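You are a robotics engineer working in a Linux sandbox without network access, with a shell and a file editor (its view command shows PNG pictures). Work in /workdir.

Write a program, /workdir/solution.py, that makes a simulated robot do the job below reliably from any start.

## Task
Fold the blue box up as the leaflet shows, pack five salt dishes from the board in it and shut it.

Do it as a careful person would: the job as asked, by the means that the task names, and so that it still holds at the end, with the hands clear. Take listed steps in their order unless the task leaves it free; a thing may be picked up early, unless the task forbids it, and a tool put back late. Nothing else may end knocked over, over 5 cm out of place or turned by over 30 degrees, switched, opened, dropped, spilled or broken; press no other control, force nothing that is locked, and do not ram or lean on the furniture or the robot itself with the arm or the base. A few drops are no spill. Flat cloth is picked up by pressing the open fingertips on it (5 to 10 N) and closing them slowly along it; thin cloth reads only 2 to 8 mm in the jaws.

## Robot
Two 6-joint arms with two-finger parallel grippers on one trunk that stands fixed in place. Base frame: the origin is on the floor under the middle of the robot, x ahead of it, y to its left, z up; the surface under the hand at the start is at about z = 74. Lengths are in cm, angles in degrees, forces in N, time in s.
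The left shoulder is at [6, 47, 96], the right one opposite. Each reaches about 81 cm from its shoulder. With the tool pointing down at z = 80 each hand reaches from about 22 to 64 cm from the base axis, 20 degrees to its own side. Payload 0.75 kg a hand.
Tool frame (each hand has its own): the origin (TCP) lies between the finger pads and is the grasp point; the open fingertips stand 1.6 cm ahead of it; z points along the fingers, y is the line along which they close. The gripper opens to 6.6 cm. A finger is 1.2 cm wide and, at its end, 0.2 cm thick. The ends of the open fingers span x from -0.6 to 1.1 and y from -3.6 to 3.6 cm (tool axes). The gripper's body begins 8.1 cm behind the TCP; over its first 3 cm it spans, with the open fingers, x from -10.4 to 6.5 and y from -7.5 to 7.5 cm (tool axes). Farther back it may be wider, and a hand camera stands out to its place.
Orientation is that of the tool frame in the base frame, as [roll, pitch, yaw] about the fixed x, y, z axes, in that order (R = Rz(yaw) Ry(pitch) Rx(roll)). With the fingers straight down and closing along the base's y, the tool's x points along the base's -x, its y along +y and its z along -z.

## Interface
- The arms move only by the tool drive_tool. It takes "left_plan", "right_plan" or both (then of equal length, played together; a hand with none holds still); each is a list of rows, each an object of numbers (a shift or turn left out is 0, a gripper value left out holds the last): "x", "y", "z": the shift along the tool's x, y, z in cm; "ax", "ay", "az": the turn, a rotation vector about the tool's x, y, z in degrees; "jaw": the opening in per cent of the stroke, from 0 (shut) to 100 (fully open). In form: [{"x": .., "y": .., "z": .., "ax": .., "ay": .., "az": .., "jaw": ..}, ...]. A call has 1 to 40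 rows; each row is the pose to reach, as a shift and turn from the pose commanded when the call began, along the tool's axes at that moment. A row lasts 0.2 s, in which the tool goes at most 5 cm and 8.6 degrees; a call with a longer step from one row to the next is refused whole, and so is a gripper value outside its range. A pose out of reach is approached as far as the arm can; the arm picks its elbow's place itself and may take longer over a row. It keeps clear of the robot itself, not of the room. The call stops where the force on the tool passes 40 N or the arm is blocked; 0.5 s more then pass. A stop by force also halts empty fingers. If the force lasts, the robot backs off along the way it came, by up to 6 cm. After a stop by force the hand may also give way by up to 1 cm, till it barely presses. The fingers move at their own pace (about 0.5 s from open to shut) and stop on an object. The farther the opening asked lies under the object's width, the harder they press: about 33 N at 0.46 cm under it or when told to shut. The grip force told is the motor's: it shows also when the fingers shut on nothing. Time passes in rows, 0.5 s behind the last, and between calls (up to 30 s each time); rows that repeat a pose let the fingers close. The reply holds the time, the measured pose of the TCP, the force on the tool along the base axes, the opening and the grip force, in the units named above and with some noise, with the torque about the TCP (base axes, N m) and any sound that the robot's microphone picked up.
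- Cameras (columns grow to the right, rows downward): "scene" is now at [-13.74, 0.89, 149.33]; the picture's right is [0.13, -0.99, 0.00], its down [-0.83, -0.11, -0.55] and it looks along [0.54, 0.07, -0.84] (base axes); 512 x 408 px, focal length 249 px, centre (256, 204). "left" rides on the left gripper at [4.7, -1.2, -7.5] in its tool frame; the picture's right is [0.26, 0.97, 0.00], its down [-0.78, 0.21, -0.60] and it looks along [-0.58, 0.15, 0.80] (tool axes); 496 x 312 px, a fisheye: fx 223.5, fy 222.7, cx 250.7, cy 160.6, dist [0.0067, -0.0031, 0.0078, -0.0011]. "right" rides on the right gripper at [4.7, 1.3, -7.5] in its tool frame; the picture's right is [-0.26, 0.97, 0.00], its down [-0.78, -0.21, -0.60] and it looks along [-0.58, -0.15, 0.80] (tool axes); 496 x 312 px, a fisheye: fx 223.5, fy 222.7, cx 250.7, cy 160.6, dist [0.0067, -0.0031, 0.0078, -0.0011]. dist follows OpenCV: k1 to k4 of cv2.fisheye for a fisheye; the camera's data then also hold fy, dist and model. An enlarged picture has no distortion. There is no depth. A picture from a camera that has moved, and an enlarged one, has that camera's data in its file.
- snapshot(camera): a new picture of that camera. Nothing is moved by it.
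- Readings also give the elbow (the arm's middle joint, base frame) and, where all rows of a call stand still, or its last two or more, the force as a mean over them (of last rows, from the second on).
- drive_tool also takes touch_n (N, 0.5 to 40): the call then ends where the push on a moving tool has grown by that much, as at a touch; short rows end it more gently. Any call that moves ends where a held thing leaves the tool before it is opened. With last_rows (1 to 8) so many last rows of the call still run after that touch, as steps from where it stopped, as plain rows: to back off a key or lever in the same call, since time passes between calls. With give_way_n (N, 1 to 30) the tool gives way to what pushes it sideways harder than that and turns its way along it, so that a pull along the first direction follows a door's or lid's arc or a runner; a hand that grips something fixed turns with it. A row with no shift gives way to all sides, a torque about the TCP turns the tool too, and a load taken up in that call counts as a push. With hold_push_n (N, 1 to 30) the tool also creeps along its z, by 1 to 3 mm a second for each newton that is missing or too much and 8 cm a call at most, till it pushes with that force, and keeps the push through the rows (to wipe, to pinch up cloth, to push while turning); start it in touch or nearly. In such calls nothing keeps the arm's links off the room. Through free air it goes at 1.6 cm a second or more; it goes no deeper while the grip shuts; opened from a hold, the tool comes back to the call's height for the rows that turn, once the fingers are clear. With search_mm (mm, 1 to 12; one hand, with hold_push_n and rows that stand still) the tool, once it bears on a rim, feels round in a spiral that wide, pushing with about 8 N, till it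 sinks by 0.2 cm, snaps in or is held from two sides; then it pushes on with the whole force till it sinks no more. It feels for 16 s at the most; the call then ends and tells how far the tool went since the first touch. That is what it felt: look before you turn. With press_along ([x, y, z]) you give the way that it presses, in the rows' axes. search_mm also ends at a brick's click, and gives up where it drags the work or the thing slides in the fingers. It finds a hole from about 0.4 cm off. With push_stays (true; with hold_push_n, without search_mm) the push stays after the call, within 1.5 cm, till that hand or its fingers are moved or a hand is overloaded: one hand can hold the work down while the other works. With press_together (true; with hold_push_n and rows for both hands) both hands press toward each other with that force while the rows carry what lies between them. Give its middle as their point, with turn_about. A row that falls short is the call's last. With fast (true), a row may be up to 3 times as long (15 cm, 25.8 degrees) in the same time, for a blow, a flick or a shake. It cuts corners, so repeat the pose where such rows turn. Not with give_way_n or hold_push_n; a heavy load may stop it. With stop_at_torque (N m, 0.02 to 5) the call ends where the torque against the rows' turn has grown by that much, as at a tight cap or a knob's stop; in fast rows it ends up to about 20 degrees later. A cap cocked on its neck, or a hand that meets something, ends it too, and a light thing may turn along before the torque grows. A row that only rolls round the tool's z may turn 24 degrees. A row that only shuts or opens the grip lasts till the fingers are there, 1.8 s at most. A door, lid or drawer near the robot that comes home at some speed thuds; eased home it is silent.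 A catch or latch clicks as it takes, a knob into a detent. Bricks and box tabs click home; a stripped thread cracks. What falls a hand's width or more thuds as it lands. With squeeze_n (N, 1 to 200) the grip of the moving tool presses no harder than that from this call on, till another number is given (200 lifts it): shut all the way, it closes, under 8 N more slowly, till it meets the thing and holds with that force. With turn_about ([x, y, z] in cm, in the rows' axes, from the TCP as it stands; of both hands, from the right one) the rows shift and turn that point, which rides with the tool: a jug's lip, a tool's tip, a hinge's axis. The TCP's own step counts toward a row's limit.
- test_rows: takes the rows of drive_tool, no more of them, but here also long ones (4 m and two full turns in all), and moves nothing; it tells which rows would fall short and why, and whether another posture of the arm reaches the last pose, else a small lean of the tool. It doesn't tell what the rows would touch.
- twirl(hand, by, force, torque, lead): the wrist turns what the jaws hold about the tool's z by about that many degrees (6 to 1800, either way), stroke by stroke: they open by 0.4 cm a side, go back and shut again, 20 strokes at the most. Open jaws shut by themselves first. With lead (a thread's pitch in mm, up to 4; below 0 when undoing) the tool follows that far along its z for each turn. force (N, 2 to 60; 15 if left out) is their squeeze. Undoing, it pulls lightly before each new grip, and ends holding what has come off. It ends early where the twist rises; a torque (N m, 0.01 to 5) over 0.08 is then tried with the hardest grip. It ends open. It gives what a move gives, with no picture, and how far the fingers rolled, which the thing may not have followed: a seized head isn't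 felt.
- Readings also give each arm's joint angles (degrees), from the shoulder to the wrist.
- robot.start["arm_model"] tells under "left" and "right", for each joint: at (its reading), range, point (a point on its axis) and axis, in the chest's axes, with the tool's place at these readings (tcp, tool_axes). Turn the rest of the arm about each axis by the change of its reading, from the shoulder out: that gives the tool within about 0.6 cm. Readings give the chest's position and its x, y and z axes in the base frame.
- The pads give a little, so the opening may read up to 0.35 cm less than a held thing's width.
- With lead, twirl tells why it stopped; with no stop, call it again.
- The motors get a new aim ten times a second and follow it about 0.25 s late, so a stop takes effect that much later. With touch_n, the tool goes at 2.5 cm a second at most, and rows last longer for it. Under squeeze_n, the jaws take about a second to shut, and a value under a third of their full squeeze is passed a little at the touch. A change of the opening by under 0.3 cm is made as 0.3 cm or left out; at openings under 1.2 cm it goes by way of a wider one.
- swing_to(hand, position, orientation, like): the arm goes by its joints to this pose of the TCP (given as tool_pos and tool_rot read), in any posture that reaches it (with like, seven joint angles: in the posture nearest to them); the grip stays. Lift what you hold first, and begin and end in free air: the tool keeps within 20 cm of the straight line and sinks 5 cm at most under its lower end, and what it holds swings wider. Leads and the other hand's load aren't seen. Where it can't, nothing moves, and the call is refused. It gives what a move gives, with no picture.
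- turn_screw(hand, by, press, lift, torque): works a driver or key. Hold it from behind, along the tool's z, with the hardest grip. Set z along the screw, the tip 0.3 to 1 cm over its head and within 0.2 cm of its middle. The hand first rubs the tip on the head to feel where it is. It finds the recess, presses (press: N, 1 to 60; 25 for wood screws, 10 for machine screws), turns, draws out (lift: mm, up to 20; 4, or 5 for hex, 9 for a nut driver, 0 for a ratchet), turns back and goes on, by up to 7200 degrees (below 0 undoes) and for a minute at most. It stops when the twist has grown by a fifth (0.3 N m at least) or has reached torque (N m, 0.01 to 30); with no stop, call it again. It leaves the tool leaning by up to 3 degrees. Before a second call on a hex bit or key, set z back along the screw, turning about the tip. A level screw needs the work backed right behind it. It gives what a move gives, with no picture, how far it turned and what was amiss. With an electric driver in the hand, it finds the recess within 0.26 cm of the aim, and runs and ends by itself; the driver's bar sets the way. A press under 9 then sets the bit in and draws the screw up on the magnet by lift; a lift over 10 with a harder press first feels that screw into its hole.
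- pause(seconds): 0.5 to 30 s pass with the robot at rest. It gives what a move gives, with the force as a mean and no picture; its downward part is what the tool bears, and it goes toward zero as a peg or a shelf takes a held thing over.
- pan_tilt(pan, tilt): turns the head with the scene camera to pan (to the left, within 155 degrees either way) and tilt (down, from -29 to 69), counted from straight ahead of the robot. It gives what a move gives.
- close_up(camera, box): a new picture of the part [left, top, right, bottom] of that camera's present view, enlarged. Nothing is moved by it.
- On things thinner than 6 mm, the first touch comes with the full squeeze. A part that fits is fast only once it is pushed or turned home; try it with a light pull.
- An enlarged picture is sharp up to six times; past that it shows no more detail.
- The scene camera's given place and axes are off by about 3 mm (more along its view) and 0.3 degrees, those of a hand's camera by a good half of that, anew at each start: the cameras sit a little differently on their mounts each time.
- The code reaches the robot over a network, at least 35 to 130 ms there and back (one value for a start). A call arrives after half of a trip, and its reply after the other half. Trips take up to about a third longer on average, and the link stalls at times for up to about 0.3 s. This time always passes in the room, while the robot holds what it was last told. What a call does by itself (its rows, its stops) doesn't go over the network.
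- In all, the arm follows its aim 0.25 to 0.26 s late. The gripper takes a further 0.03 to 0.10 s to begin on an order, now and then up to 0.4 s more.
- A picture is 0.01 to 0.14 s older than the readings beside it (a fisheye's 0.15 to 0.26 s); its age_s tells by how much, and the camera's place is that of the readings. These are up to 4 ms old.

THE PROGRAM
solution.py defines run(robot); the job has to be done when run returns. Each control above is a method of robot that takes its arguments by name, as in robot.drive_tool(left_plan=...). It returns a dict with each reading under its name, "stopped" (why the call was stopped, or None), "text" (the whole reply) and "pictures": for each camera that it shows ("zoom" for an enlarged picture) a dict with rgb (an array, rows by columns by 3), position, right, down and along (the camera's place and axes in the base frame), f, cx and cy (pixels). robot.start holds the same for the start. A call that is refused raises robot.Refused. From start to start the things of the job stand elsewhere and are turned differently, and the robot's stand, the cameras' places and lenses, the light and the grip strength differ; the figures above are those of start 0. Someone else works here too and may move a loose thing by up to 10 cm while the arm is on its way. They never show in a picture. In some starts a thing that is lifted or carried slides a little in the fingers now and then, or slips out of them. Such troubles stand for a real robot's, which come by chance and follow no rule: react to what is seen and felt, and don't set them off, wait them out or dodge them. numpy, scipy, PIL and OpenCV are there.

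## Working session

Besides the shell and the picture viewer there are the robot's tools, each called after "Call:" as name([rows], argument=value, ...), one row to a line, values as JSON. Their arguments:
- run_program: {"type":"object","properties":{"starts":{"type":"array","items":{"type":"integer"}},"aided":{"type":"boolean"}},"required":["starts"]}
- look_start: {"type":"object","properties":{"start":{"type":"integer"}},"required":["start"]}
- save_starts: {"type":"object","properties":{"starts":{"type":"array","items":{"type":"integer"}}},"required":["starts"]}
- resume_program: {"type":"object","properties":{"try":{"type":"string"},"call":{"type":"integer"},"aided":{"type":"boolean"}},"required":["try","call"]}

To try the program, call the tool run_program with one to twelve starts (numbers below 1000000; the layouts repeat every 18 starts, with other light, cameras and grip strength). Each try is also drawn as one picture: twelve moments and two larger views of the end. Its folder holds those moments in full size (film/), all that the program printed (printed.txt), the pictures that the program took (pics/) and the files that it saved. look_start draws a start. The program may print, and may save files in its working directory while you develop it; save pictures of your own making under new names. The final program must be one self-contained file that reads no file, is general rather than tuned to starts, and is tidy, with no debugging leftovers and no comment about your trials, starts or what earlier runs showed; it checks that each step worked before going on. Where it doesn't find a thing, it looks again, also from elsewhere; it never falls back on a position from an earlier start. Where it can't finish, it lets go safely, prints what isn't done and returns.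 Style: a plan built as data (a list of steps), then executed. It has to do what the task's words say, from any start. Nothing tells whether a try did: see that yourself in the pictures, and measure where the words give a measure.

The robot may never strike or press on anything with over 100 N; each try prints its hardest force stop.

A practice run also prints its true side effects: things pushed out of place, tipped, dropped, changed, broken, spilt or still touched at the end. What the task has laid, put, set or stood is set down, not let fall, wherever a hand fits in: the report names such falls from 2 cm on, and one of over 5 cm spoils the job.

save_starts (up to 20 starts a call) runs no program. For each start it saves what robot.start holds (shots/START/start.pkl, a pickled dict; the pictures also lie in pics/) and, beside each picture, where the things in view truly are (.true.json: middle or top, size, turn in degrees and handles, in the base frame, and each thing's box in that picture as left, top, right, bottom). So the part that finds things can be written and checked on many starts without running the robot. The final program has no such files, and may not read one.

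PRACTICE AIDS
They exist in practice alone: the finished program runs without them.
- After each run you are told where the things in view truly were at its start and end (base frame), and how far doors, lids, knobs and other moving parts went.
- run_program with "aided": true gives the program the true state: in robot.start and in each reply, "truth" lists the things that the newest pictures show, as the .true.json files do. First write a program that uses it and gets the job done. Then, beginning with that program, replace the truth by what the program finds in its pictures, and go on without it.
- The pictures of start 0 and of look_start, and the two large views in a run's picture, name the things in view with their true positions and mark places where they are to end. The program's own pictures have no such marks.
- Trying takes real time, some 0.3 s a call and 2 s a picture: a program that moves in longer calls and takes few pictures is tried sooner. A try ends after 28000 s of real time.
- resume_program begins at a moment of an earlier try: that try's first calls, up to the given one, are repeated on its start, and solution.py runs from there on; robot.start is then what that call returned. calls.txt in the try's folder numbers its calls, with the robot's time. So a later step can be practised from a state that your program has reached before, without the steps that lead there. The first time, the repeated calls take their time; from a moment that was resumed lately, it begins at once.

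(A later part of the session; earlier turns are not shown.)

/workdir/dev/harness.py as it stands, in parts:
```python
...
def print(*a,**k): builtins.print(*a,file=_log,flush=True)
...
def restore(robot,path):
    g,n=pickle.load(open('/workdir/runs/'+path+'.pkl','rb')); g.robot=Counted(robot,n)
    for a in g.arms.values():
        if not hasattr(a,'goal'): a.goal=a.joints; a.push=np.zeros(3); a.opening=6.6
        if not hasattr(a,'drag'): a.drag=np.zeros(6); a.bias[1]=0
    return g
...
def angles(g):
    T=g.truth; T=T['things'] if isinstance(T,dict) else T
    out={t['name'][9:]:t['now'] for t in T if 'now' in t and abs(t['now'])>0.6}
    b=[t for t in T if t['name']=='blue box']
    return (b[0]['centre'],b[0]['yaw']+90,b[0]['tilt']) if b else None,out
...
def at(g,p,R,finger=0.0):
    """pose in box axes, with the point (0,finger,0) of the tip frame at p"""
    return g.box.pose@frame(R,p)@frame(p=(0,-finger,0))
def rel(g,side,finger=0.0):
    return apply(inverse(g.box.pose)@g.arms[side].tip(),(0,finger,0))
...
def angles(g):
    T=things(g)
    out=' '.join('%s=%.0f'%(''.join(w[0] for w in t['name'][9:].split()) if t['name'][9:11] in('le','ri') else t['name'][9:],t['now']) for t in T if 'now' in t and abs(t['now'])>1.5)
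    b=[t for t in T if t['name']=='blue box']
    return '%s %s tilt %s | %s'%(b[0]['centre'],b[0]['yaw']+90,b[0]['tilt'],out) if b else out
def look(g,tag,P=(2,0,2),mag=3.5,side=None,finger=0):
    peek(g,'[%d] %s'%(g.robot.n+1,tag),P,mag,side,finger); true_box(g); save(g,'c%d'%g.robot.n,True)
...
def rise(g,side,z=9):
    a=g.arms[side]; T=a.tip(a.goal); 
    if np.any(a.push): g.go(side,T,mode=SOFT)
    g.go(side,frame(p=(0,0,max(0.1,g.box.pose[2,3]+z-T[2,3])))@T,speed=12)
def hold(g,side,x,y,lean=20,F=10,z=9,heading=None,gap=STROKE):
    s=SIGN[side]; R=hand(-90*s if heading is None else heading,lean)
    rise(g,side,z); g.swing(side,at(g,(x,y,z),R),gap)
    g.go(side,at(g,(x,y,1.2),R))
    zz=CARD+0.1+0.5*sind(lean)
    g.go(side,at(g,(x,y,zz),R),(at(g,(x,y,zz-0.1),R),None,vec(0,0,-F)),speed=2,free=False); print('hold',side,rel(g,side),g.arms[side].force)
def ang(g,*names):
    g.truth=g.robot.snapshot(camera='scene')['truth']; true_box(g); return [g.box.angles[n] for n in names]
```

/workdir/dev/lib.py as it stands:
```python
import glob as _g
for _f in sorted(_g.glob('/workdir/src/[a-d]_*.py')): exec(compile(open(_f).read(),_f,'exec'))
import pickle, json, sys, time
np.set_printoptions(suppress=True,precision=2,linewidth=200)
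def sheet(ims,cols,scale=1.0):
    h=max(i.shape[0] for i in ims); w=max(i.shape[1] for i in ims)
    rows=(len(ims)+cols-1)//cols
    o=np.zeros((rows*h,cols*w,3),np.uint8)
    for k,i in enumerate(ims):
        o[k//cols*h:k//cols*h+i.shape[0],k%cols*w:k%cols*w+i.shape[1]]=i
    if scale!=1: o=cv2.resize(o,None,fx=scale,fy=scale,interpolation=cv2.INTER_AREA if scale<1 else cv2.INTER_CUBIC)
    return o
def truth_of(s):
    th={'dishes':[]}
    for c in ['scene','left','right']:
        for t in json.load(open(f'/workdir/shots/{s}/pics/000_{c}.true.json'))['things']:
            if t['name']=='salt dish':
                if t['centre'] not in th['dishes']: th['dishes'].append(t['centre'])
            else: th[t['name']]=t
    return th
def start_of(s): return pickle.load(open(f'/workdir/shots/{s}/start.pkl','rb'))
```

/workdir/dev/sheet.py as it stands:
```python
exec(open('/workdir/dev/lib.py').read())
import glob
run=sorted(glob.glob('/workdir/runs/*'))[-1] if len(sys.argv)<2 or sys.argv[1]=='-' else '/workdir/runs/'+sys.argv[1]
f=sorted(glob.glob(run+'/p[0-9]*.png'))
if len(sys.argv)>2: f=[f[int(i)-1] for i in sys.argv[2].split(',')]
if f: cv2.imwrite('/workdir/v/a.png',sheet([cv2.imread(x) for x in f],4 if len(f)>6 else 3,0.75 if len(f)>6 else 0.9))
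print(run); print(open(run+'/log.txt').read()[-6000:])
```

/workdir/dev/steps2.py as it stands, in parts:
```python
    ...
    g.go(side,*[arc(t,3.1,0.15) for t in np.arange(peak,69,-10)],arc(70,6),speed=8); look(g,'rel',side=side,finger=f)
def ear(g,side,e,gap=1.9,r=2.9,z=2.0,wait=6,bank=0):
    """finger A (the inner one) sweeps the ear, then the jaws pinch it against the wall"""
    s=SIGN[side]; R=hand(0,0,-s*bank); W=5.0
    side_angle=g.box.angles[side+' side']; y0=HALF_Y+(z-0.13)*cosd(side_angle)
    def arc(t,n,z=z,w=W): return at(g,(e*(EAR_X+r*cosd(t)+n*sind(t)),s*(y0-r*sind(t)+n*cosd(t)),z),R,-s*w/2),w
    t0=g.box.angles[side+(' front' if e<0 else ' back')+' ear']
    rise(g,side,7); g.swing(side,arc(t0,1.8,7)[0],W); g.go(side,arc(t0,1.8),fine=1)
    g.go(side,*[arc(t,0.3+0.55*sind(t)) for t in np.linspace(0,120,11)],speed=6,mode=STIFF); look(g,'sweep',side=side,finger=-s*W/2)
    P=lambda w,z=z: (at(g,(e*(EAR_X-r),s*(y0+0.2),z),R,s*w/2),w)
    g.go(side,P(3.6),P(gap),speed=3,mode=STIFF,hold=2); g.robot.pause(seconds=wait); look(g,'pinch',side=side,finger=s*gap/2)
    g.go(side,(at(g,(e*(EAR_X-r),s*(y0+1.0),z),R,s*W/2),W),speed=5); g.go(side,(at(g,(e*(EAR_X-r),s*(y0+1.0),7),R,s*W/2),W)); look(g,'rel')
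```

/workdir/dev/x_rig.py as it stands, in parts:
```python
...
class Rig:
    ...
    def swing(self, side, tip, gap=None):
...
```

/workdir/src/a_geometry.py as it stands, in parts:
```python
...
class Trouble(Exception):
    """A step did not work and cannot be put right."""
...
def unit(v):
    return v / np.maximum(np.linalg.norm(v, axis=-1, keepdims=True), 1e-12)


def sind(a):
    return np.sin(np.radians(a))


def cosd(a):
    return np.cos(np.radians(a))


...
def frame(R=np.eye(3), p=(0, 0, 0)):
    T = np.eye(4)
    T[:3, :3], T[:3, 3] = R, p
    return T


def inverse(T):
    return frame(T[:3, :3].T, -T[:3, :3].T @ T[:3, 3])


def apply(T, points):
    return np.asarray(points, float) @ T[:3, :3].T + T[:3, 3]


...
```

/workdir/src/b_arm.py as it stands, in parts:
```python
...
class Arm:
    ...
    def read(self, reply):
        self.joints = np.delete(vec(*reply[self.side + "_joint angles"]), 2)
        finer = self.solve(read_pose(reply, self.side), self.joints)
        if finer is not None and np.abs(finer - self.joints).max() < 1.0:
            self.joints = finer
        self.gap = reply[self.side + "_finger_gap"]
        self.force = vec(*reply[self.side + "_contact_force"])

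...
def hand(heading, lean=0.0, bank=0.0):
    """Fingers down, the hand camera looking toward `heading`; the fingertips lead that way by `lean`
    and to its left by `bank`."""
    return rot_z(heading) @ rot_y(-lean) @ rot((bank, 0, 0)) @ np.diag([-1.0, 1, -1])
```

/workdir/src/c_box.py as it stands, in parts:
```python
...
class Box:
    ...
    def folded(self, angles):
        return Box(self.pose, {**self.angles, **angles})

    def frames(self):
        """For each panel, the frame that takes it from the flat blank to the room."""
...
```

View /workdir/v/a.png

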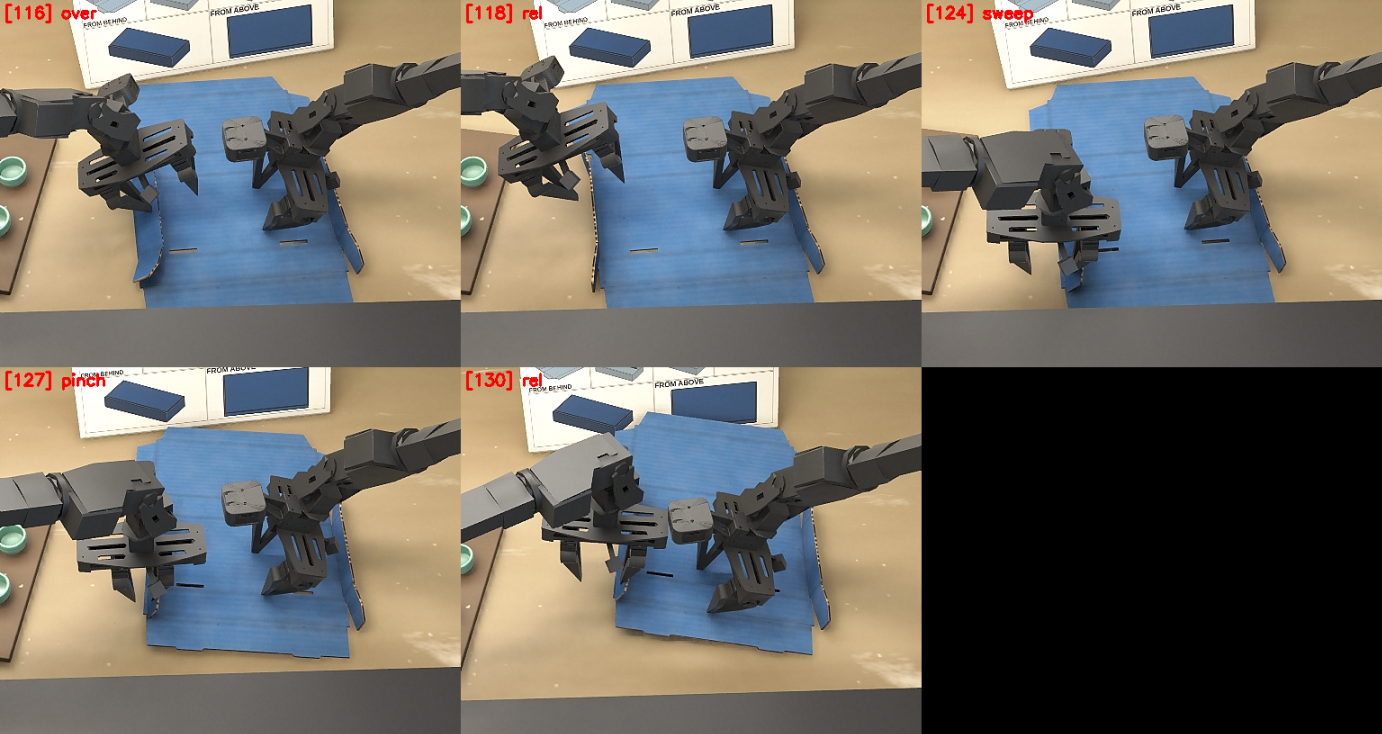

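```bash
cd /workdir; python3 - <<'E'
s=open('dev/steps2.py').read()
a=s.index('def ear(')
s=s[:a]+'''def ear(g,side,e,gap=1.9,r=2.8,z=2.2,wait=6,bank=8):
    """the shut fingers start the ear, then the inner finger takes it on and the jaws pinch it against the wall"""
    s=SIGN[side]; W=5.0; name=side+(' front' if e<0 else ' back')+' ear'
    side_angle=g.box.angles[side+' side']
    def arc(t,r,n,z,w,b):
        y0=HALF_Y+(z-0.13)*cosd(side_angle)
        return at(g,(e*(EAR_X+r*cosd(t)+n*sind(t)),s*(y0-r*sind(t)+n*cosd(t)),z),hand(0,0,-s*b),-s*w/2),w
    t0=g.box.angles[name]
    rise(g,side,7); g.swing(side,arc(t0,3.7,1.3,7,0,30)[0],0); g.go(side,arc(t0,3.7,1.3,1.1,0,30),fine=1)
    g.go(side,*[arc(t,3.7,0.3+0.5*sind(t),1.1,0,30) for t in np.linspace(t0,65,8)],speed=5,mode=STIFF); look(g,'start',side=side)
    if g.box.angles[name]<45: raise Trouble('ear')
    g.go(side,arc(68,r,0.9,z,0,bank),arc(68,r,0.9,z,W,bank),speed=5,mode=STIFF)
    g.go(side,*[arc(t,r,0.3+0.6*sind(t),z,W,bank) for t in np.linspace(80,125,5)],speed=5,mode=STIFF); look(g,'sweep',side=side,finger=-s*W/2)
    y0=HALF_Y+(z-0.13)*cosd(side_angle)
    P=lambda w,o=0.2,z=z: (at(g,(e*(EAR_X-r),s*(y0+o),z-w*sind(bank)),hand(0,0,-s*bank),s*w/2),w)
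    g.go(side,P(3.2),P(gap),speed=3,mode=STIFF,hold=2); g.robot.pause(seconds=wait); look(g,'pinch',side=side,finger=s*gap/2)
    g.go(side,P(W,1.0),speed=5); g.go(side,P(W,1.0,7.5)); look(g,'rel')
'''
open('dev/steps2.py','w').write(s)
E
cat > solution.py <<'E'
import sys; sys.path.insert(0,'/workdir/dev')
from steps2 import *
def run(robot):
    g=restore(robot,'028_start8/c118')
    ear(g,'left',-1); ear(g,'left',1)
    rise(g,'right');g.swing('right',at(g,(0,-18,12),hand(20,0)))
    hold(g,'left',0,5); ear(g,'right',-1); ear(g,'right',1)
E
```

```text
(no output)
```

Call:
resume_program(try="028_start8", call=118, aided=true)

```text
start 8: the program crashed; ended at 181 s after 6 calls; force stops 1, the hardest at 40 N; side effects: gift box is still touched; gift box left front ear is still touched; picture: runs/029_start8/film.png
truly, at the start (base frame, cm): blue box middle [35.4, -13.8, 74.1], turned -86.0 degrees; salt dish middle [46.4, 22.6, 76.4], turned -100.0 degrees; blue box inside top [35.6, -13.8, 74.3], turned -86.0 degrees; salt dish middle [33.2, 17.3, 76.4], turned -100.0 degrees; salt dish middle [38.5, 24.0, 76.4], turned -100.0 degrees; salt dish middle [41.1, 15.8, 76.4], turned -100.0 degrees; salt dish middle [30.6, 25.5, 76.4], turned -100.0 degrees; board middle [37.8, 20.3, 74.6], turned -100.0 degrees; blue box left side middle [34.2, 1.3, 74.1], turned to 0.0 degrees (shut 90.0, open 0.0); blue box left back ear middle [42.3, 1.9, 74.1], turned to 0.0 degrees (shut 90.0, open 0.0); blue box left front ear middle [26.0, 0.6, 74.1], turned to 0.0 degrees (shut 90.0, open 0.0); blue box back wall middle [43.5, -13.1, 74.1], turned to -0.0 degrees (shut 90.0, open 0.0); blue box front wall middle [27.3, -14.4, 74.1], turned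 to -0.0 degrees (shut 90.0, open 0.0); blue box wall top middle [25.0, -14.6, 74.1], turned to -0.0 degrees (shut 90.0, open 0.0); blue box inner wall middle [22.8, -14.8, 74.1], turned to 0.0 degrees (shut 90.0, open 0.0); blue box left lid wing middle [50.3, 1.6, 74.1], turned to 0.0 degrees (shut 90.0, open 0.0)
truly, at the end (base frame, cm): blue box middle [35.6, -14.2, 74.2], turned -87.0 degrees; salt dish middle [46.4, 22.6, 76.4], turned -100.0 degrees; blue box inside top [35.7, -14.2, 74.3], turned -87.0 degrees; salt dish middle [33.2, 17.3, 76.4], turned -100.0 degrees; salt dish middle [38.5, 24.0, 76.4], turned -100.0 degrees; salt dish middle [41.1, 15.8, 76.4], turned -100.0 degrees; salt dish middle [30.6, 25.5, 76.4], turned -100.0 degrees; blue box left front ear middle [27.1, -3.0, 76.0], turned to 34.3 degrees (shut 90.0, open 0.0); blue box left side middle [34.8, -1.2, 76.1], turned to 94.2 degrees (shut 90.0, open 0.0); blue box right side middle [36.3, -27.4, 76.1], turned to 85.6 degrees (shut 90.0, open 0.0); blue box front wall middle [27.4, -14.6, 74.2], turned to -0.2 degrees (shut 90.0, open 0.0); blue box back wall middle [43.7, -13.7, 74.2], turned to 0.2 degrees (shut 90.0, open 0.0); blue box wall top middle [25.2, -14.8, 74.2], turned to 1.4 degrees (shut 90.0, open 0.0); blue box right front ear middle [28.2, -28.4, 76.1], turned to -11.1 degrees (shut 90.0, open 0.0); blue box right back ear middle [44.3, -27.4, 76.0], turned to -11.1 degrees (shut 90.0, open 0.0); blue box inner wall middle [22.9, -14.9, 74.2], turned to -0.0 degrees (shut 90.0, open 0.0)
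truly, parts that move: blue box left side turns from 90 (shut) to 0 (open) degrees: 0 at the start, 0 to 145.7 on the way, 94.2 at the end; blue box left back ear turns from 90 (shut) to 0 (open) degrees: 0 at the start, -27.2 to 0.1 on the way, -12.1 at the end; blue box left front ear turns from 90 (shut) to 0 (open) degrees: 0 at the start, -27.2 to 34.3 on the way, 34.3 at the end; blue box back wall turns from 90 (shut) to 0 (open) degrees: -0 at the start, -0 to 0.2 on the way, 0.2 at the end; blue box front wall turns from 90 (shut) to 0 (open) degrees: -0 at the start, -0.2 to -0 on the way, -0.2 at the end; blue box wall top turns from 90 (shut) to 0 (open) degrees: -0 at the start, -0 to 1.4 on the way, 1.4 at the end; blue box inner wall turns from 90 (shut) to 0 (open) degrees: 0 at the start, 0 to 0 on the way, -0 at the end; blue box left lid wing turns from 90 (shut) to 0 (open) degrees: 0 at the start, 0 to 0 on the way, 0 at the end
Traceback (most recent call last):
  File "solution.py", line 5, in run
    ear(g,'left',-1); ear(g,'left',1)
    ~~~^^^^^^^^^^^^^
  File "/workdir/dev/steps2.py", line 19, in ear
    if g.box.angles[name]<45: raise Trouble('ear')
                              ^^^^^^^^^^^^^^^^^^^^
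harness.Trouble: ear
```

```bash
cd /workdir; python3 dev/sheet.py
```

```text
/workdir/runs/029_start8
NOTE stopped in row 9 (left hand): the force on the tool passed its limit at 40 N (the readings are from after the stop); the commanded pose is now the measured one []
[124] start [35.6, -14.2, 74.2] 3.0 tilt 0 | lfe=34 ls=94 rs=86 rfe=-11 rbe=-11 [-9.17 11.31  0.63] [ 4.4 -6.6 -0.4] 0.0
```

```bash
cd /workdir; cat > solution.py <<'E'
import sys; sys.path.insert(0,'/workdir/dev')
from steps2 import *
def run(robot):
    g=restore(robot,'028_start8/c118'); side='left'; s=1; e=-1; a=g.arms[side]
    def arc(t,r,n,z,w,b):
        return at(g,(e*(EAR_X+r*cosd(t)+n*sind(t)),s*(HALF_Y-r*sind(t)+n*cosd(t)),z),hand(0,0,-s*b),-s*w/2),w
    def rep(tag): print(tag,(a.tip()[:3,3]-a.tip(a.goal)[:3,3]),'dq',a.joints-a.goal,a.sense,'F %.0f'%np.linalg.norm(a.force),a.force)
    g.swing(side,arc(-12,3.7,1.3,9,0,30)[0],0); print(a.joints,a.bias,a.drag)
    for z,split in ((6,0),(6,1),(1.1,1)):
        g.go(side,arc(-12,3.7,1.3,9,0,30)); g.go(side,arc(-12,3.7,1.3,z,0,30),fine=1); rep('start')
        P=[arc(t,3.7,0.3+0.5*sind(t),z,0,30) for t in np.linspace(-12,65,8)]
        if not split: g.go(side,*P,speed=5,mode=STIFF); rep('whole')
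        else:
            for p in P: g.go(side,p,speed=5,mode=STIFF); rep('step'); z<2 and print('   ',ang(g,'left side','left front ear'))
E
```

```text
(no output)
```

Call:
resume_program(try="028_start8", call=118, aided=true)

```text
start 8: the program ran to its end; ended at 200 s after 35 calls; force stops 1, the hardest at 40 N; side effects: gift box is still touched; gift box left front ear is still touched; picture: runs/030_start8/film.png
truly, at the start (base frame, cm): blue box middle [35.4, -13.8, 74.1], turned -86.0 degrees; salt dish middle [46.4, 22.6, 76.4], turned -100.0 degrees; blue box inside top [35.6, -13.8, 74.3], turned -86.0 degrees; salt dish middle [33.2, 17.3, 76.4], turned -100.0 degrees; salt dish middle [38.5, 24.0, 76.4], turned -100.0 degrees; salt dish middle [41.1, 15.8, 76.4], turned -100.0 degrees; salt dish middle [30.6, 25.5, 76.4], turned -100.0 degrees; board middle [37.8, 20.3, 74.6], turned -100.0 degrees; blue box left side middle [34.2, 1.3, 74.1], turned to 0.0 degrees (shut 90.0, open 0.0); blue box left back ear middle [42.3, 1.9, 74.1], turned to 0.0 degrees (shut 90.0, open 0.0); blue box left front ear middle [26.0, 0.6, 74.1], turned to 0.0 degrees (shut 90.0, open 0.0); blue box back wall middle [43.5, -13.1, 74.1], turned to -0.0 degrees (shut 90.0, open 0.0); blue box front wall middle [27.3, -14.4, 74.1], turned to -0.0 degrees (shut 90.0, open 0.0); blue box wall top middle [25.0, -14.6, 74.1], turned to -0.0 degrees (shut 90.0, open 0.0); blue box inner wall middle [22.8, -14.8, 74.1], turned to 0.0 degrees (shut 90.0, open 0.0); blue box left lid wing middle [50.3, 1.6, 74.1], turned to 0.0 degrees (shut 90.0, open 0.0)
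truly, at the end (base frame, cm): blue box middle [36.1, -14.9, 74.2], turned -87.0 degrees; salt dish middle [46.4, 22.6, 76.4], turned -100.0 degrees; blue box inside top [36.3, -14.9, 74.3], turned -87.0 degrees; salt dish middle [33.2, 17.3, 76.4], turned -100.0 degrees; salt dish middle [38.5, 24.0, 76.4], turned -100.0 degrees; salt dish middle [41.1, 15.8, 76.4], turned -100.0 degrees; salt dish middle [30.6, 25.5, 76.4], turned -100.0 degrees; blue box left front ear middle [27.8, -3.8, 76.0], turned to 37.0 degrees (shut 90.0, open 0.0); blue box front wall middle [28.0, -15.3, 74.2], turned to -1.1 degrees (shut 90.0, open 0.0); blue box left side middle [35.5, -1.9, 76.1], turned to 95.1 degrees (shut 90.0, open 0.0); blue box back wall middle [44.2, -14.5, 74.2], turned to 0.3 degrees (shut 90.0, open 0.0); blue box right side middle [36.8, -28.2, 76.1], turned to 85.5 degrees (shut 90.0, open 0.0); blue box wall top middle [25.7, -15.4, 74.2], turned to 1.5 degrees (shut 90.0, open 0.0); blue box inner wall middle [23.5, -15.5, 74.2], turned to -0.0 degrees (shut 90.0, open 0.0); blue box right front ear middle [28.6, -29.0, 76.1], turned to -11.1 degrees (shut 90.0, open 0.0); blue box lid middle [51.8, -14.1, 74.2], turned to -0.0 degrees (shut 90.0, open 0.0)
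truly, parts that move: blue box left side turns from 90 (shut) to 0 (open) degrees: 0 at the start, 0 to 95.1 on the way, 95.1 at the end; blue box left back ear turns from 90 (shut) to 0 (open) degrees: 0 at the start, -12.1 to 0 on the way, -12.1 at the end; blue box left front ear turns from 90 (shut) to 0 (open) degrees: 0 at the start, -12.1 to 37 on the way, 37 at the end; blue box back wall turns from 90 (shut) to 0 (open) degrees: -0 at the start, -0 to 0.3 on the way, 0.3 at the end; blue box front wall turns from 90 (shut) to 0 (open) degrees: -0 at the start, -1.1 to -0 on the way, -1.1 at the end; blue box wall top turns from 90 (shut) to 0 (open) degrees: -0 at the start, -0 to 1.7 on the way, 1.5 at the end; blue box inner wall turns from 90 (shut) to 0 (open) degrees: 0 at the start, 0 to 0 on the way, -0 at the end; blue box left lid wing turns from 90 (shut) to 0 (open) degrees: 0 at the start, 0 to 0 on the way, 0 at the end
```

```bash
cd /workdir; python3 dev/sheet.py
```

```text
/workdir/runs/030_start8
[ 61.94  23.55 106.9   28.34  25.12  39.43] [ 0.07 -0.04  0.17  0.37 -0.03 -0.27] [ 0.05  0.16 -0.03  0.06  0.1   0.07]
start [-0.04  0.14 -0.09] dq [-0.1  -0.    0.14  0.16  0.22 -0.4 ] [-1. -1. -1. -1.  1. -1.] F 10 [-1.3  1.  -9.7]
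whole [-0.06  0.06 -0.19] dq [ 0.11  0.13  0.11 -0.36 -0.17  0.32] [-1.  1. -1. -1.  1.  1.] F 16 [-7.5 14.1  3. ]
start [ 0.12  0.06 -0.14] dq [-0.07  0.21 -0.18 -0.76  0.08  0.66] [-1.  1.  1.  1. -1. -1.] F 6 [ 1.5 -2.3  5.8]
step [ 0.05 -0.01  0.06] dq [-0.12  0.03 -0.27 -0.17  0.48  0.04] [ 1.  1. -1. -1.  1.  1.] F 15 [-5.6 13.8  3.3]
step [0.06 0.03 0.  ] dq [-0.16  0.04 -0.09  0.27  0.24 -0.34] [ 1.  1. -1. -1. -1.  1.] F 15 [-5.7 13.2  4.1]
step [-0.05  0.15 -0.05] dq [-0.05 -0.09  0.19 -0.05  0.18 -0.35] [ 1.  1. -1. -1.  1.  1.] F 15 [-6.1 12.7  3.7]
step [-0.09  0.13 -0.09] dq [-0.01 -0.02  0.16  0.07  0.18 -0.52] [ 1.  1. -1. -1.  1.  1.] F 15 [-6.  13.3  4.1]
step [-0.06  0.02 -0.11] dq [ 0.    0.16 -0.14 -0.04  0.29 -0.39] [ 1.  1. -1. -1.  1.  1.] F 16 [-6.4 14.2  2.8]
step [-0.15  0.02 -0.1 ] dq [ 0.1   0.1  -0.05 -0.05  0.24 -0.3 ] [ 1.  1. -1. -1.  1.  1.] F 14 [-6.1 12.7  2.4]
step [-0.06  0.07 -0.07] dq [-0.12  0.07 -0.02  0.59  0.37 -0.76] [-1.  1. -1. -1.  1.  1.] F 15 [-8.1 12.6  3.3]
step [-0.07  0.11  0.03] dq [-0.16 -0.11  0.07  0.62  0.49 -0.68] [-1.  1. -1. -1.  1.  1.] F 17 [-6.8 14.7  3.5]
start [ 0.01 -0.06 -0.09] dq [-0.02  0.19 -0.09  0.73 -0.03 -0.75] [-1.  1. -1.  1.  1. -1.] F 13 [-6.7  9.7  6.1]
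step [ 0.18  0.01 -0.  ] dq [-0.2   0.1  -0.27 -0.62  0.26  0.39] [ 1.  1. -1. -1.  1.  1.] F 14 [-5.8 12.1  5.1]
    [86.1, -8.7]
step [ 0.07  0.1  -0.08] dq [-0.13  0.06  0.05 -0.01  0.04 -0.18] [ 1.  1. -1. -1.  1.  1.] F 14 [-5.2 11.4  5.5]
    [86.1, -1.6]
step [ 0.12  0.09 -0.03] dq [-0.2   0.05 -0.13 -0.56  0.32  0.22] [ 1.  1. -1. -1.  1.  1.] F 15 [-5.8 13.2  4.1]
    [86.1, 9.5]
step [ 0.05  0.14 -0.1 ] dq [-0.16  0.05  0.12  0.23  0.08 -0.54] [ 1.  1. -1. -1.  1.  1.] F 15 [-6.  12.9  5.2]
    [87.7, 18.6]
step [-0.04  0.15 -0.1 ] dq [-0.06  0.03  0.05 -0.38  0.3   0.18] [ 1.  1. -1. -1.  1.  1.] F 16 [-7.1 13.6  5.3]
    [91.5, 28.5]
step [-0.21  0.28 -0.13] dq [-0.03 -0.05  0.11 -0.75  0.84  0.52] [ 1.  1. -1. -1.  1.  1.] F 29 [-11.1  25.   10.3]
    [94.2, 34.6]
NOTE stopped in row 1 (left hand): the force on the tool passed its limit at 40 N (the readings are from after the stop); the commanded pose is now the measured one []
step [0. 0. 0.] dq [0. 0. 0. 0. 0. 0.] [0. 0. 0. 0. 0. 0.] F 2 [ 1.5 -1.8  0.2]
    [95.1, 34.9]
step [-0.47  0.23 -0.11] dq [ 0.25 -0.26  0.69  0.48  0.13 -0.3 ] [-1.  1. -1. -1. -1.  1.] F 25 [-10.8  21.5   7.3]
    [95.1, 37.0]
```

```bash
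cd /workdir; python3 - <<'E'
s=open('dev/steps2.py').read()
s=s.replace("g.go(side,arc(t0,3.7,1.3,1.1,0,30),fine=1)","g.go(side,arc(t0,3.9,1.3,0.9,0,30),fine=1)")
s=s.replace("""g.go(side,*[arc(t,3.7,0.3+0.5*sind(t),1.1,0,30) for t in np.linspace(t0,65,8)],speed=5,mode=STIFF); look(g,'start',side=side)""",
"""g.go(side,*[arc(t,3.9,0.3+0.5*sind(t),0.9+max(0,t-5)/55,0,30) for t in np.linspace(t0,35,5)],speed=5,mode=STIFF); print(ang(g,side+' side',name),rel(g,side))
    g.go(side,*[arc(t,3.9,0.3+0.5*sind(t),0.9+max(0,t-5)/55,0,30) for t in np.linspace(45,65,3)],speed=5,mode=STIFF); look(g,'start',side=side)""")
open('dev/steps2.py','w').write(s)
E
cat > solution.py <<'E'
import sys; sys.path.insert(0,'/workdir/dev')
from steps2 import *
def run(robot):
    g=restore(robot,'028_start8/c118')
    try:
        ear(g,'left',-1); ear(g,'left',1)
        rise(g,'right');g.swing('right',at(g,(0,-18,12),hand(20,0)))
        hold(g,'left',0,5); ear(g,'right',-1); ear(g,'right',1)
    except Trouble as e: print('TROUBLE',e)
E
```

```text
(no output)
```

Call:
resume_program(try="028_start8", call=118, aided=true)

```text
start 8: the program ran to its end; ended at 182 s after 8 calls; force stops 1, the hardest at 40 N; side effects: gift box left front ear is still touched; picture: runs/031_start8/film.png
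truly, at the start (base frame, cm): blue box middle [35.4, -13.8, 74.1], turned -86.0 degrees; salt dish middle [46.4, 22.6, 76.4], turned -100.0 degrees; blue box inside top [35.6, -13.8, 74.3], turned -86.0 degrees; salt dish middle [33.2, 17.3, 76.4], turned -100.0 degrees; salt dish middle [38.5, 24.0, 76.4], turned -100.0 degrees; salt dish middle [41.1, 15.8, 76.4], turned -100.0 degrees; salt dish middle [30.6, 25.5, 76.4], turned -100.0 degrees; board middle [37.8, 20.3, 74.6], turned -100.0 degrees; blue box left side middle [34.2, 1.3, 74.1], turned to 0.0 degrees (shut 90.0, open 0.0); blue box left back ear middle [42.3, 1.9, 74.1], turned to 0.0 degrees (shut 90.0, open 0.0); blue box left front ear middle [26.0, 0.6, 74.1], turned to 0.0 degrees (shut 90.0, open 0.0); blue box back wall middle [43.5, -13.1, 74.1], turned to -0.0 degrees (shut 90.0, open 0.0); blue box front wall middle [27.3, -14.4, 74.1], turned to -0.0 degrees (shut 90.0, open 0.0); blue box wall top middle [25.0, -14.6, 74.1], turned to -0.0 degrees (shut 90.0, open 0.0); blue box inner wall middle [22.8, -14.8, 74.1], turned to 0.0 degrees (shut 90.0, open 0.0); blue box left lid wing middle [50.3, 1.6, 74.1], turned to 0.0 degrees (shut 90.0, open 0.0)
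truly, at the end (base frame, cm): blue box middle [36.1, -14.8, 74.2], turned -86.0 degrees; salt dish middle [46.4, 22.6, 76.4], turned -100.0 degrees; blue box inside top [36.3, -14.8, 74.3], turned -86.0 degrees; salt dish middle [33.2, 17.3, 76.4], turned -100.0 degrees; salt dish middle [38.5, 24.0, 76.4], turned -100.0 degrees; salt dish middle [41.1, 15.8, 76.4], turned -100.0 degrees; salt dish middle [30.6, 25.5, 76.4], turned -100.0 degrees; blue box left front ear middle [27.3, -3.3, 76.1], turned to 22.4 degrees (shut 90.0, open 0.0); blue box front wall middle [28.0, -15.4, 74.2], turned to -0.5 degrees (shut 90.0, open 0.0); blue box left side middle [35.2, -1.8, 76.1], turned to 92.7 degrees (shut 90.0, open 0.0); blue box back wall middle [44.2, -14.3, 74.1], turned to 0.1 degrees (shut 90.0, open 0.0); blue box right side middle [37.0, -28.1, 76.1], turned to 85.6 degrees (shut 90.0, open 0.0); blue box wall top middle [25.7, -15.5, 74.2], turned to 1.2 degrees (shut 90.0, open 0.0); blue box inner wall middle [23.5, -15.7, 74.2], turned to -0.0 degrees (shut 90.0, open 0.0); blue box right front ear middle [28.9, -29.1, 76.1], turned to -11.1 degrees (shut 90.0, open 0.0); blue box lid middle [51.8, -13.8, 74.1], turned to -0.0 degrees (shut 90.0, open 0.0)
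truly, parts that move: blue box left side turns from 90 (shut) to 0 (open) degrees: 0 at the start, 0 to 93.9 on the way, 92.7 at the end; blue box left back ear turns from 90 (shut) to 0 (open) degrees: 0 at the start, -12.1 to 0 on the way, -12.1 at the end; blue box left front ear turns from 90 (shut) to 0 (open) degrees: 0 at the start, -12.1 to 27.1 on the way, 22.4 at the end; blue box back wall turns from 90 (shut) to 0 (open) degrees: -0 at the start, -0 to 0.1 on the way, 0.1 at the end; blue box front wall turns from 90 (shut) to 0 (open) degrees: -0 at the start, -0.5 to -0 on the way, -0.5 at the end; blue box wall top turns from 90 (shut) to 0 (open) degrees: -0 at the start, -0 to 1.2 on the way, 1.2 at the end; blue box inner wall turns from 90 (shut) to 0 (open) degrees: 0 at the start, 0 to 0 on the way, -0 at the end; blue box left lid wing turns from 90 (shut) to 0 (open) degrees: 0 at the start, 0 to 0 on the way, 0 at the end
```

```bash
cd /workdir; python3 dev/sheet.py
```

```text
/workdir/runs/031_start8
[91.0, 27.1] [-9.45 11.76  1.03]
NOTE stopped in row 3 (left hand): the force on the tool passed its limit at 40 N (the readings are from after the stop); the commanded pose is now the measured one []
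[126] start [36.1, -14.8, 74.2] 4.0 tilt 0 | lfe=23 ls=93 rs=86 rfe=-11 [-9.15 11.14  1.09] [ 5.2 -8.2 -1.9] 0.0
TROUBLE ear
```

```bash
cd /workdir; cat > src/c_hand.py <<'E'
# ---------------------------------------------------------------- the hand's shape, in the fingertips' frame

def finger_points(step=0.12):
    """The edges and faces of the finger on the +y side, its inner face at y = 0."""
    points = []
    for depth in np.arange(0, 7, step):
        for x in np.linspace(-0.5 - 0.37 * depth, 0.5 + 0.21 * depth, 7):
            points += [(x, 0.096 * depth, -depth), (x, 0.15 + 0.42 * depth, -depth)]
    return np.array(points)


FINGER = finger_points()


def finger(which, gap):
    return (FINGER + vec(0, gap / 2, 0)) * vec(1, which, 1)


def on_panel(name, points):
    """Which of these points of the flat blank lie within a panel's outline."""
    mask = PANEL_MASKS[list(PANELS).index(name)]
    cell = np.floor(np.clip((points[:, :2] + (17, 19)) * GRID, 0, np.array(mask.shape) - 1)).astype(int)
    return mask[cell[:, 0], cell[:, 1]]


def touching(box, name, spot, R, which, gap, face=-1):
    """The frame of the fingertips at which one finger, its tip over a spot of a panel, just touches the panel's
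    outer (-1) or inner (1) face."""
    panel = box.frames()[name]
    local = inverse(panel) @ frame(box.pose[:3, :3] @ R)
    local[:3, 3] = vec(*spot, 0) - local[:3, 1] * which * gap / 2
    points = apply(local, finger(which, gap))
    nearest = (face * points[on_panel(name, points), 2]).min()
    local[2, 3] += (1 + face) * CARD / 2 - face * nearest
    return panel @ local


E
cat >> dev/steps2.py <<'E'
def ear(g,side,e,peak=150,bank=30,wait=6,r=3.3,lean=0):
    s=SIGN[side]; name=side+(' front' if e<0 else ' back')+' ear'; R=hand(0,lean,-s*bank)
    base=g.box.folded({}); t0=base.angles[name]
    def pose(t,off=0,up=0):
        z=np.interp(t,[0,20,110],[0.9,0.9,2.2]); rr=np.interp(t,[40,100],[3.9,r]); b=base.folded({name:t})
        T=touching(b,name,(e*(EAR_X+rr),s*(HALF_Y+z-0.13)),R,s,6.6)
        return frame(p=up*Z_AXIS-off*b.frames()[name][:3,2])@T,6.6
    rise(g,side,7); g.swing(side,pose(t0,1.0,6)[0],6.6); g.go(side,pose(t0,1.0),fine=1); txt=''
    for a,b in ((t0,35),(35,70),(70,100),(100,125),(125,peak)):
        g.go(side,*[pose(t) for t in np.linspace(a,b,5)[1:]],speed=5,mode=STIFF); txt+=' %d:%s'%(b,ang(g,side+' side',name))
        if g.reply['stopped']: print(txt); look(g,'stop'); raise Trouble('stop')
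    print(txt); g.robot.pause(seconds=wait); look(g,'over',side=side,finger=s*3.3)
    g.go(side,*[pose(t) for t in np.arange(peak-10,79,-10)],pose(75,0.5),pose(75,0.5,5),speed=6); look(g,'rel')
E
sed -i 's/\[a-d\]_/[a-d]_/' dev/lib.py
cat > solution.py <<'E'
import sys; sys.path.insert(0,'/workdir/dev')
from steps2 import *
def run(robot):
    g=restore(robot,'028_start8/c118')
    try:
        ear(g,'left',-1); ear(g,'left',1)
        rise(g,'right');g.swing('right',at(g,(0,-18,12),hand(20,0)))
        hold(g,'left',0,5); ear(g,'right',-1); ear(g,'right',1)
    except Trouble as e: print('TROUBLE',e)
E
```

```text
(no output)
```

Call:
resume_program(try="028_start8", call=118, aided=true)

```text
start 8: the program ran to its end; ended at 279 s after 79 calls; force stops 0; side effects: gift box is still touched; picture: runs/032_start8/film.png
truly, at the start (base frame, cm): blue box middle [35.4, -13.8, 74.1], turned -86.0 degrees; salt dish middle [46.4, 22.6, 76.4], turned -100.0 degrees; blue box inside top [35.6, -13.8, 74.3], turned -86.0 degrees; salt dish middle [33.2, 17.3, 76.4], turned -100.0 degrees; salt dish middle [38.5, 24.0, 76.4], turned -100.0 degrees; salt dish middle [41.1, 15.8, 76.4], turned -100.0 degrees; salt dish middle [30.6, 25.5, 76.4], turned -100.0 degrees; board middle [37.8, 20.3, 74.6], turned -100.0 degrees; blue box left side middle [34.2, 1.3, 74.1], turned to 0.0 degrees (shut 90.0, open 0.0); blue box left back ear middle [42.3, 1.9, 74.1], turned to 0.0 degrees (shut 90.0, open 0.0); blue box left front ear middle [26.0, 0.6, 74.1], turned to 0.0 degrees (shut 90.0, open 0.0); blue box back wall middle [43.5, -13.1, 74.1], turned to -0.0 degrees (shut 90.0, open 0.0); blue box front wall middle [27.3, -14.4, 74.1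], turned to -0.0 degrees (shut 90.0, open 0.0); blue box wall top middle [25.0, -14.6, 74.1], turned to -0.0 degrees (shut 90.0, open 0.0); blue box inner wall middle [22.8, -14.8, 74.1], turned to 0.0 degrees (shut 90.0, open 0.0); blue box left lid wing middle [50.3, 1.6, 74.1], turned to 0.0 degrees (shut 90.0, open 0.0)
truly, at the end (base frame, cm): blue box middle [35.6, -13.7, 74.1], turned -86.0 degrees; salt dish middle [46.4, 22.6, 76.4], turned -100.0 degrees; blue box inside top [35.8, -13.7, 74.3], turned -86.0 degrees; salt dish middle [33.2, 17.3, 76.4], turned -100.0 degrees; salt dish middle [38.5, 24.0, 76.4], turned -100.0 degrees; salt dish middle [41.1, 15.8, 76.4], turned -100.0 degrees; salt dish middle [30.6, 25.5, 76.4], turned -100.0 degrees; blue box left side middle [34.6, -0.3, 76.1], turned to 83.4 degrees (shut 90.0, open 0.0); blue box right back ear middle [42.3, -24.5, 76.4], turned to 89.8 degrees (shut 90.0, open 0.0); blue box left front ear middle [28.6, -3.2, 76.4], turned to 81.2 degrees (shut 90.0, open 0.0); blue box left back ear middle [40.8, -2.1, 76.3], turned to 82.7 degrees (shut 90.0, open 0.0); blue box front wall middle [27.5, -14.3, 74.2], turned to 0.0 degrees (shut 90.0, open 0.0); blue box back wall middle [43.7, -13.0, 74.1], turned to 0.1 degrees (shut 90.0, open 0.0); blue box wall top middle [25.2, -14.5, 74.2], turned to -0.0 degrees (shut 90.0, open 0.0); blue box right side middle [36.7, -27.1, 76.1], turned to 80.5 degrees (shut 90.0, open 0.0); blue box right lid wing middle [52.6, -26.5, 74.2], turned to -0.0 degrees (shut 90.0, open 0.0)
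truly, parts that move: blue box left side turns from 90 (shut) to 0 (open) degrees: 0 at the start, 0 to 90.1 on the way, 83.4 at the end; blue box left back ear turns from 90 (shut) to 0 (open) degrees: 0 at the start, -12.1 to 145.2 on the way, 82.7 at the end; blue box left front ear turns from 90 (shut) to 0 (open) degrees: 0 at the start, -12.1 to 142.7 on the way, 81.2 at the end; blue box back wall turns from 90 (shut) to 0 (open) degrees: -0 at the start, -0 to 0.1 on the way, 0.1 at the end; blue box front wall turns from 90 (shut) to 0 (open) degrees: -0 at the start, -0 to -0 on the way, 0 at the end; blue box wall top turns from 90 (shut) to 0 (open) degrees: -0 at the start, -0 to -0 on the way, -0 at the end; blue box inner wall turns from 90 (shut) to 0 (open) degrees: 0 at the start, 0 to 0 on the way, -0 at the end; blue box left lid wing turns from 90 (shut) to 0 (open) degrees: 0 at the start, 0 to 0 on the way, -0 at the end
```

```bash
cd /workdir; python3 dev/sheet.py
```

```text
/workdir/runs/032_start8
 35:[85.9, 30.9] 70:[83.7, 59.4] 100:[85.8, 83.6] 125:[90.1, 112.3] 150:[88.3, 142.2]
[134] over [35.5, -14.0, 74.1] 3.0 tilt 0 | lfe=140 ls=88 rs=86 rfe=-11 lbe=-12 [-4.53  9.3   2.57] [-10.7  14.4   3.9] 6.59
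[136] rel [35.5, -14.0, 74.1] 3.0 tilt 0 | lfe=81 rs=86 rfe=-11 ls=78
 35:[78.5, 28.6] 70:[77.9, 63.7] 100:[76.4, 85.9] 125:[80.3, 120.2] 150:[84.8, 145.2]
[152] over [35.4, -14.0, 74.1] 3.0 tilt 0 | lbe=142 ls=84 rs=86 lfe=81 rfe=-11 [ 4.12 10.45  3.11] [ 15.6 -18.4  -5. ] 6.57
[154] rel [35.4, -14.0, 74.1] 3.0 tilt 0 | lbe=83 rs=86 ls=84 rfe=-11
hold left [-0.08  5.06  0.41] [-1.8  1.4 13. ]
 35:[84.9, 33.1] 70:[83.5, 61.7] 100:[84.8, 89.1] 125:[89.4, 117.4] 150:[93.6, 141.9]
[177] over [35.7, -13.7, 74.1] 5.0 tilt 0 | rfe=143 rs=94 ls=83 lfe=81 lbe=83 [-5.04 -9.59  2.55] [-17.4  -3.6   8.9] 6.53
[179] rel [35.7, -13.7, 74.1] 5.0 tilt 0 | ls=83 lfe=81 lbe=83 rfe=84 rs=86
 35:[85.5, 32.2] 70:[80.2, 67.5] 100:[80.0, 90.9] 125:[84.0, 123.9] 150:[86.8, 153.1]
[195] over [35.6, -13.7, 74.1] 4.0 tilt 0 | rbe=152 rs=84 ls=83 lfe=81 lbe=83 rfe=84 [ 4.07 -9.97  2.57] [15.7  5.8 -6.1] 6.57
[197] rel [35.6, -13.7, 74.1] 4.0 tilt 0 | ls=83 rbe=90 lfe=81 lbe=83 rs=80
```

View /workdir/runs/032_start8/p08.png

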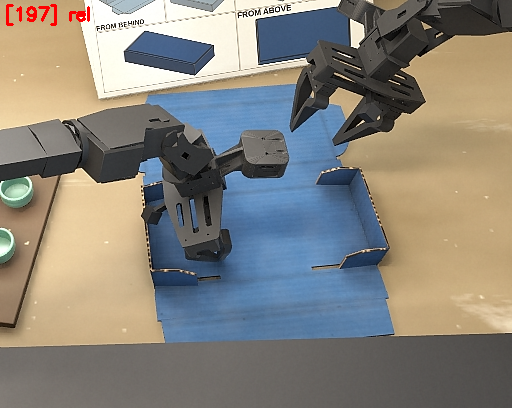

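```bash
cd /workdir; cat >> dev/steps2.py <<'E'
FR=('front','top','inner')
def peel(g,side,name,P,out,path,bank=42,lean=0,F=4.5,pre=0.15,chase=0.15,wait=3):
    """path: list of angle dicts"""
    a=g.arms[side]; s=SIGN[side]; out=unit(vec(*out,0)); P=vec(*P,0.08); f=s*3.3; box=g.box.folded({})
    R=box.pose[:3,:3]@hand(np.degrees(np.arctan2(out[1],out[0]))-90*s,lean,-s*bank)
    fr=lambda A: box.folded(A).frames()[name]
    pose=lambda A,d,h=0: frame(R,apply(fr(A),P+d*out)+h*Z_AXIS)@frame(p=(0,-f,0))
    push=lambda A: -F*fr(A)[:3,:3]@out
    rise(g,side); g.swing(side,pose({},0.5,8),6.6); g.go(side,pose({},0.5,1),fine=1); g.go(side,pose({},0.45),speed=2)
    g.go(side,pose({},-0.05),(pose({},-pre),None,push({})),speed=2,mode=STIFF); txt=''
    for k,A in enumerate(path):
        g.go(side,(pose(A,-pre-chase*(k+1)/len(path)),None,push(A)),speed=2,mode=STIFF)
        txt+=' %s'%((a.tip()[:3,3]-pose(A,0)[:3,3])@box.pose[:3,:3])
    print(txt); g.robot.pause(seconds=wait); look(g,'lift',side=side,finger=f)
    g.go(side,pose(A,0),pose(A,1.3),speed=5,mode=SOFT); look(g,'rel',side=side,finger=f)
def raise_front(g,wait=5):
    side='right'; R=hand(0,-12,30); base=g.box.folded({}); A0=vec(*[base.angles[n] for n in FR])
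    def pose(A,y=-11.2,off=0):
        b=base.folded(dict(zip(FR,A))); T=touching(b,'inner',(-12.9,y),R,-1,6.6)
        return frame(p=-off*b.frames()['inner'][:3,2])@T
    T=pose(A0,off=0.3); T[2,3]=max(T[2,3],base.pose[2,3]+0.25+3.3*sind(30)); print('under',apply(inverse(base.pose)@T,(0,-3.3,0)))
    out=frame(p=-3*base.pose[:3,1])
    g.go(side,out@T,fine=1); g.go(side,T,speed=4); txt=''
    A1=vec(92,35,28); t0=0.1
    for t in (0.35,0.7,1):
        g.go(side,*[pose(A0+(A1-A0)*u) for u in np.linspace(t0,t,5)[1:]],speed=6,mode=STIFF); t0=t; txt+=' %s'%ang(g,*FR)
    print(txt); g.robot.pause(seconds=wait); look(g,'up',side=side,finger=-3.3)
    g.go(side,*[pose(A0+(A1-A0)*u) for u in (0.85,0.7,0.55)],out@pose(A0+(A1-A0)*0.55),speed=6); look(g,'rel')
def roll(g,y=-4,lean=5,spot=-13.2):
    side='right'; base=g.box.folded({}); A0=vec(*[base.angles[n] for n in FR])
    def pose(A,off=0,up=0):
        S=A[1]+A[2]; tilt=np.interp(S,[0,60,100,165],[15,18,18,0]); R=hand(90,lean,-tilt)
        b=base.folded(dict(zip(FR,A))); T=touching(b,'inner',(spot,y),R,-1,0.0)
        T=frame(p=up*Z_AXIS-off*b.frames()['inner'][:3,2])@T
        x=apply(inverse(base.pose),T[:3,3])[0]; gap=max(0,(x+HALF_X+0.17)/cosd(tilt))
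        return T@frame(p=(0,gap/2,0)),gap
    rise(g,side,11); g.swing(side,pose(A0,0.8,5)[0],0); g.go(side,pose(A0,0.8),fine=1); txt=''
    prev=A0
    for A in (vec(90,max(A0[1],25),max(A0[2],22)),vec(90,45,45),vec(90,60,60),vec(90,75,75),vec(90,86,86)):
        g.go(side,*[pose(prev+(A-prev)*u) for u in np.linspace(0,1,6)[1:]],speed=5,mode=STIFF); prev=A
        look(g,'roll %s'%A,P=(-3,0,2),mag=4,side=side); print(g.arms[side].gap)
    T=pose(vec(90,90,90))[0]
    g.go(side,(T,0.6),speed=3,mode=STIFF,hold=3); g.robot.pause(seconds=2); look(g,'pinch',side=side)
    g.go(side,(T,3.0),speed=3); rise(g,side,9); look(g,'rel')
E
cat > solution.py <<'E'
import sys; sys.path.insert(0,'/workdir/dev')
from steps2 import *
def run(robot):
    g=restore(robot,'032_start8/c197')
    try:
        hold(g,'left',-1.5,3.5,F=14)
        peel(g,'right','inner',(-12.6,-12.645),(-0.08,-1),[dict(zip(FR,vec(30,11,8)*t)) for t in np.linspace(0,1,7)[1:]],lean=-12,F=4)
        if g.box.angles['front']<6: return
        hold(g,'left',2,7,F=14)
        raise_front(g); roll(g)
    except Trouble as e: print('TROUBLE',e)
E
```

```text
(no output)
```

Call:
resume_program(try="032_start8", call=197, aided=true)

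```text
start 8: the program ran to its end; ended at 305 s after 21 calls; force stops 1, the hardest at 40 N; side effects: gift box is still touched; picture: runs/033_start8/film.png
truly, at the start (base frame, cm): blue box middle [35.4, -13.8, 74.1], turned -86.0 degrees; salt dish middle [46.4, 22.6, 76.4], turned -100.0 degrees; blue box inside top [35.6, -13.8, 74.3], turned -86.0 degrees; salt dish middle [33.2, 17.3, 76.4], turned -100.0 degrees; salt dish middle [38.5, 24.0, 76.4], turned -100.0 degrees; salt dish middle [41.1, 15.8, 76.4], turned -100.0 degrees; salt dish middle [30.6, 25.5, 76.4], turned -100.0 degrees; board middle [37.8, 20.3, 74.6], turned -100.0 degrees; blue box left side middle [34.2, 1.3, 74.1], turned to 0.0 degrees (shut 90.0, open 0.0); blue box left back ear middle [42.3, 1.9, 74.1], turned to 0.0 degrees (shut 90.0, open 0.0); blue box left front ear middle [26.0, 0.6, 74.1], turned to 0.0 degrees (shut 90.0, open 0.0); blue box back wall middle [43.5, -13.1, 74.1], turned to -0.0 degrees (shut 90.0, open 0.0); blue box front wall middle [27.3, -14.4, 74.1], turned to -0.0 degrees (shut 90.0, open 0.0); blue box wall top middle [25.0, -14.6, 74.1], turned to -0.0 degrees (shut 90.0, open 0.0); blue box inner wall middle [22.8, -14.8, 74.1], turned to 0.0 degrees (shut 90.0, open 0.0); blue box left lid wing middle [50.3, 1.6, 74.1], turned to 0.0 degrees (shut 90.0, open 0.0)
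truly, at the end (base frame, cm): blue box middle [35.5, -13.6, 74.1], turned -86.0 degrees; blue box inside top [35.7, -13.5, 74.3], turned -86.0 degrees; salt dish middle [33.2, 17.3, 76.4], turned -100.0 degrees; salt dish middle [38.5, 24.0, 76.4], turned -100.0 degrees; salt dish middle [41.1, 15.8, 76.4], turned -100.0 degrees; salt dish middle [30.6, 25.5, 76.4], turned -100.0 degrees; blue box right front ear middle [30.2, -25.0, 76.5], turned to 84.1 degrees (shut 90.0, open 0.0); blue box front wall middle [27.4, -14.1, 74.2], turned to 0.0 degrees (shut 90.0, open 0.0); blue box left front ear middle [28.6, -3.0, 76.4], turned to 81.1 degrees (shut 90.0, open 0.0); blue box left side middle [34.7, -0.2, 76.1], turned to 83.4 degrees (shut 90.0, open 0.0); blue box wall top middle [25.1, -14.2, 74.2], turned to -0.0 degrees (shut 90.0, open 0.0); blue box back wall middle [43.6, -13.0, 74.2], turned to 0.1 degrees (shut 90.0, open 0.0); blue box left back ear middle [40.9, -2.0, 76.3], turned to 82.7 degrees (shut 90.0, open 0.0); blue box right side middle [36.4, -27.0, 76.1], turned to 80.5 degrees (shut 90.0, open 0.0); blue box inner wall middle [22.9, -14.4, 74.2], turned to -0.0 degrees (shut 90.0, open 0.0); blue box right back ear middle [42.1, -24.4, 76.4], turned to 89.7 degrees (shut 90.0, open 0.0)
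truly, parts that move: blue box left side turns from 90 (shut) to 0 (open) degrees: 0 at the start, 0 to 90.1 on the way, 83.4 at the end; blue box left back ear turns from 90 (shut) to 0 (open) degrees: 0 at the start, -12.1 to 145.2 on the way, 82.7 at the end; blue box left front ear turns from 90 (shut) to 0 (open) degrees: 0 at the start, -12.1 to 142.7 on the way, 81.1 at the end; blue box back wall turns from 90 (shut) to 0 (open) degrees: -0 at the start, -0 to 0.1 on the way, 0.1 at the end; blue box front wall turns from 90 (shut) to 0 (open) degrees: -0 at the start, -0 to -0 on the way, 0 at the end; blue box wall top turns from 90 (shut) to 0 (open) degrees: -0 at the start, -0 to -0 on the way, -0 at the end; blue box inner wall turns from 90 (shut) to 0 (open) degrees: 0 at the start, 0 to 0 on the way, -0 at the end; blue box left lid wing turns from 90 (shut) to 0 (open) degrees: 0 at the start, 0 to 0 on the way, -0 at the end
```

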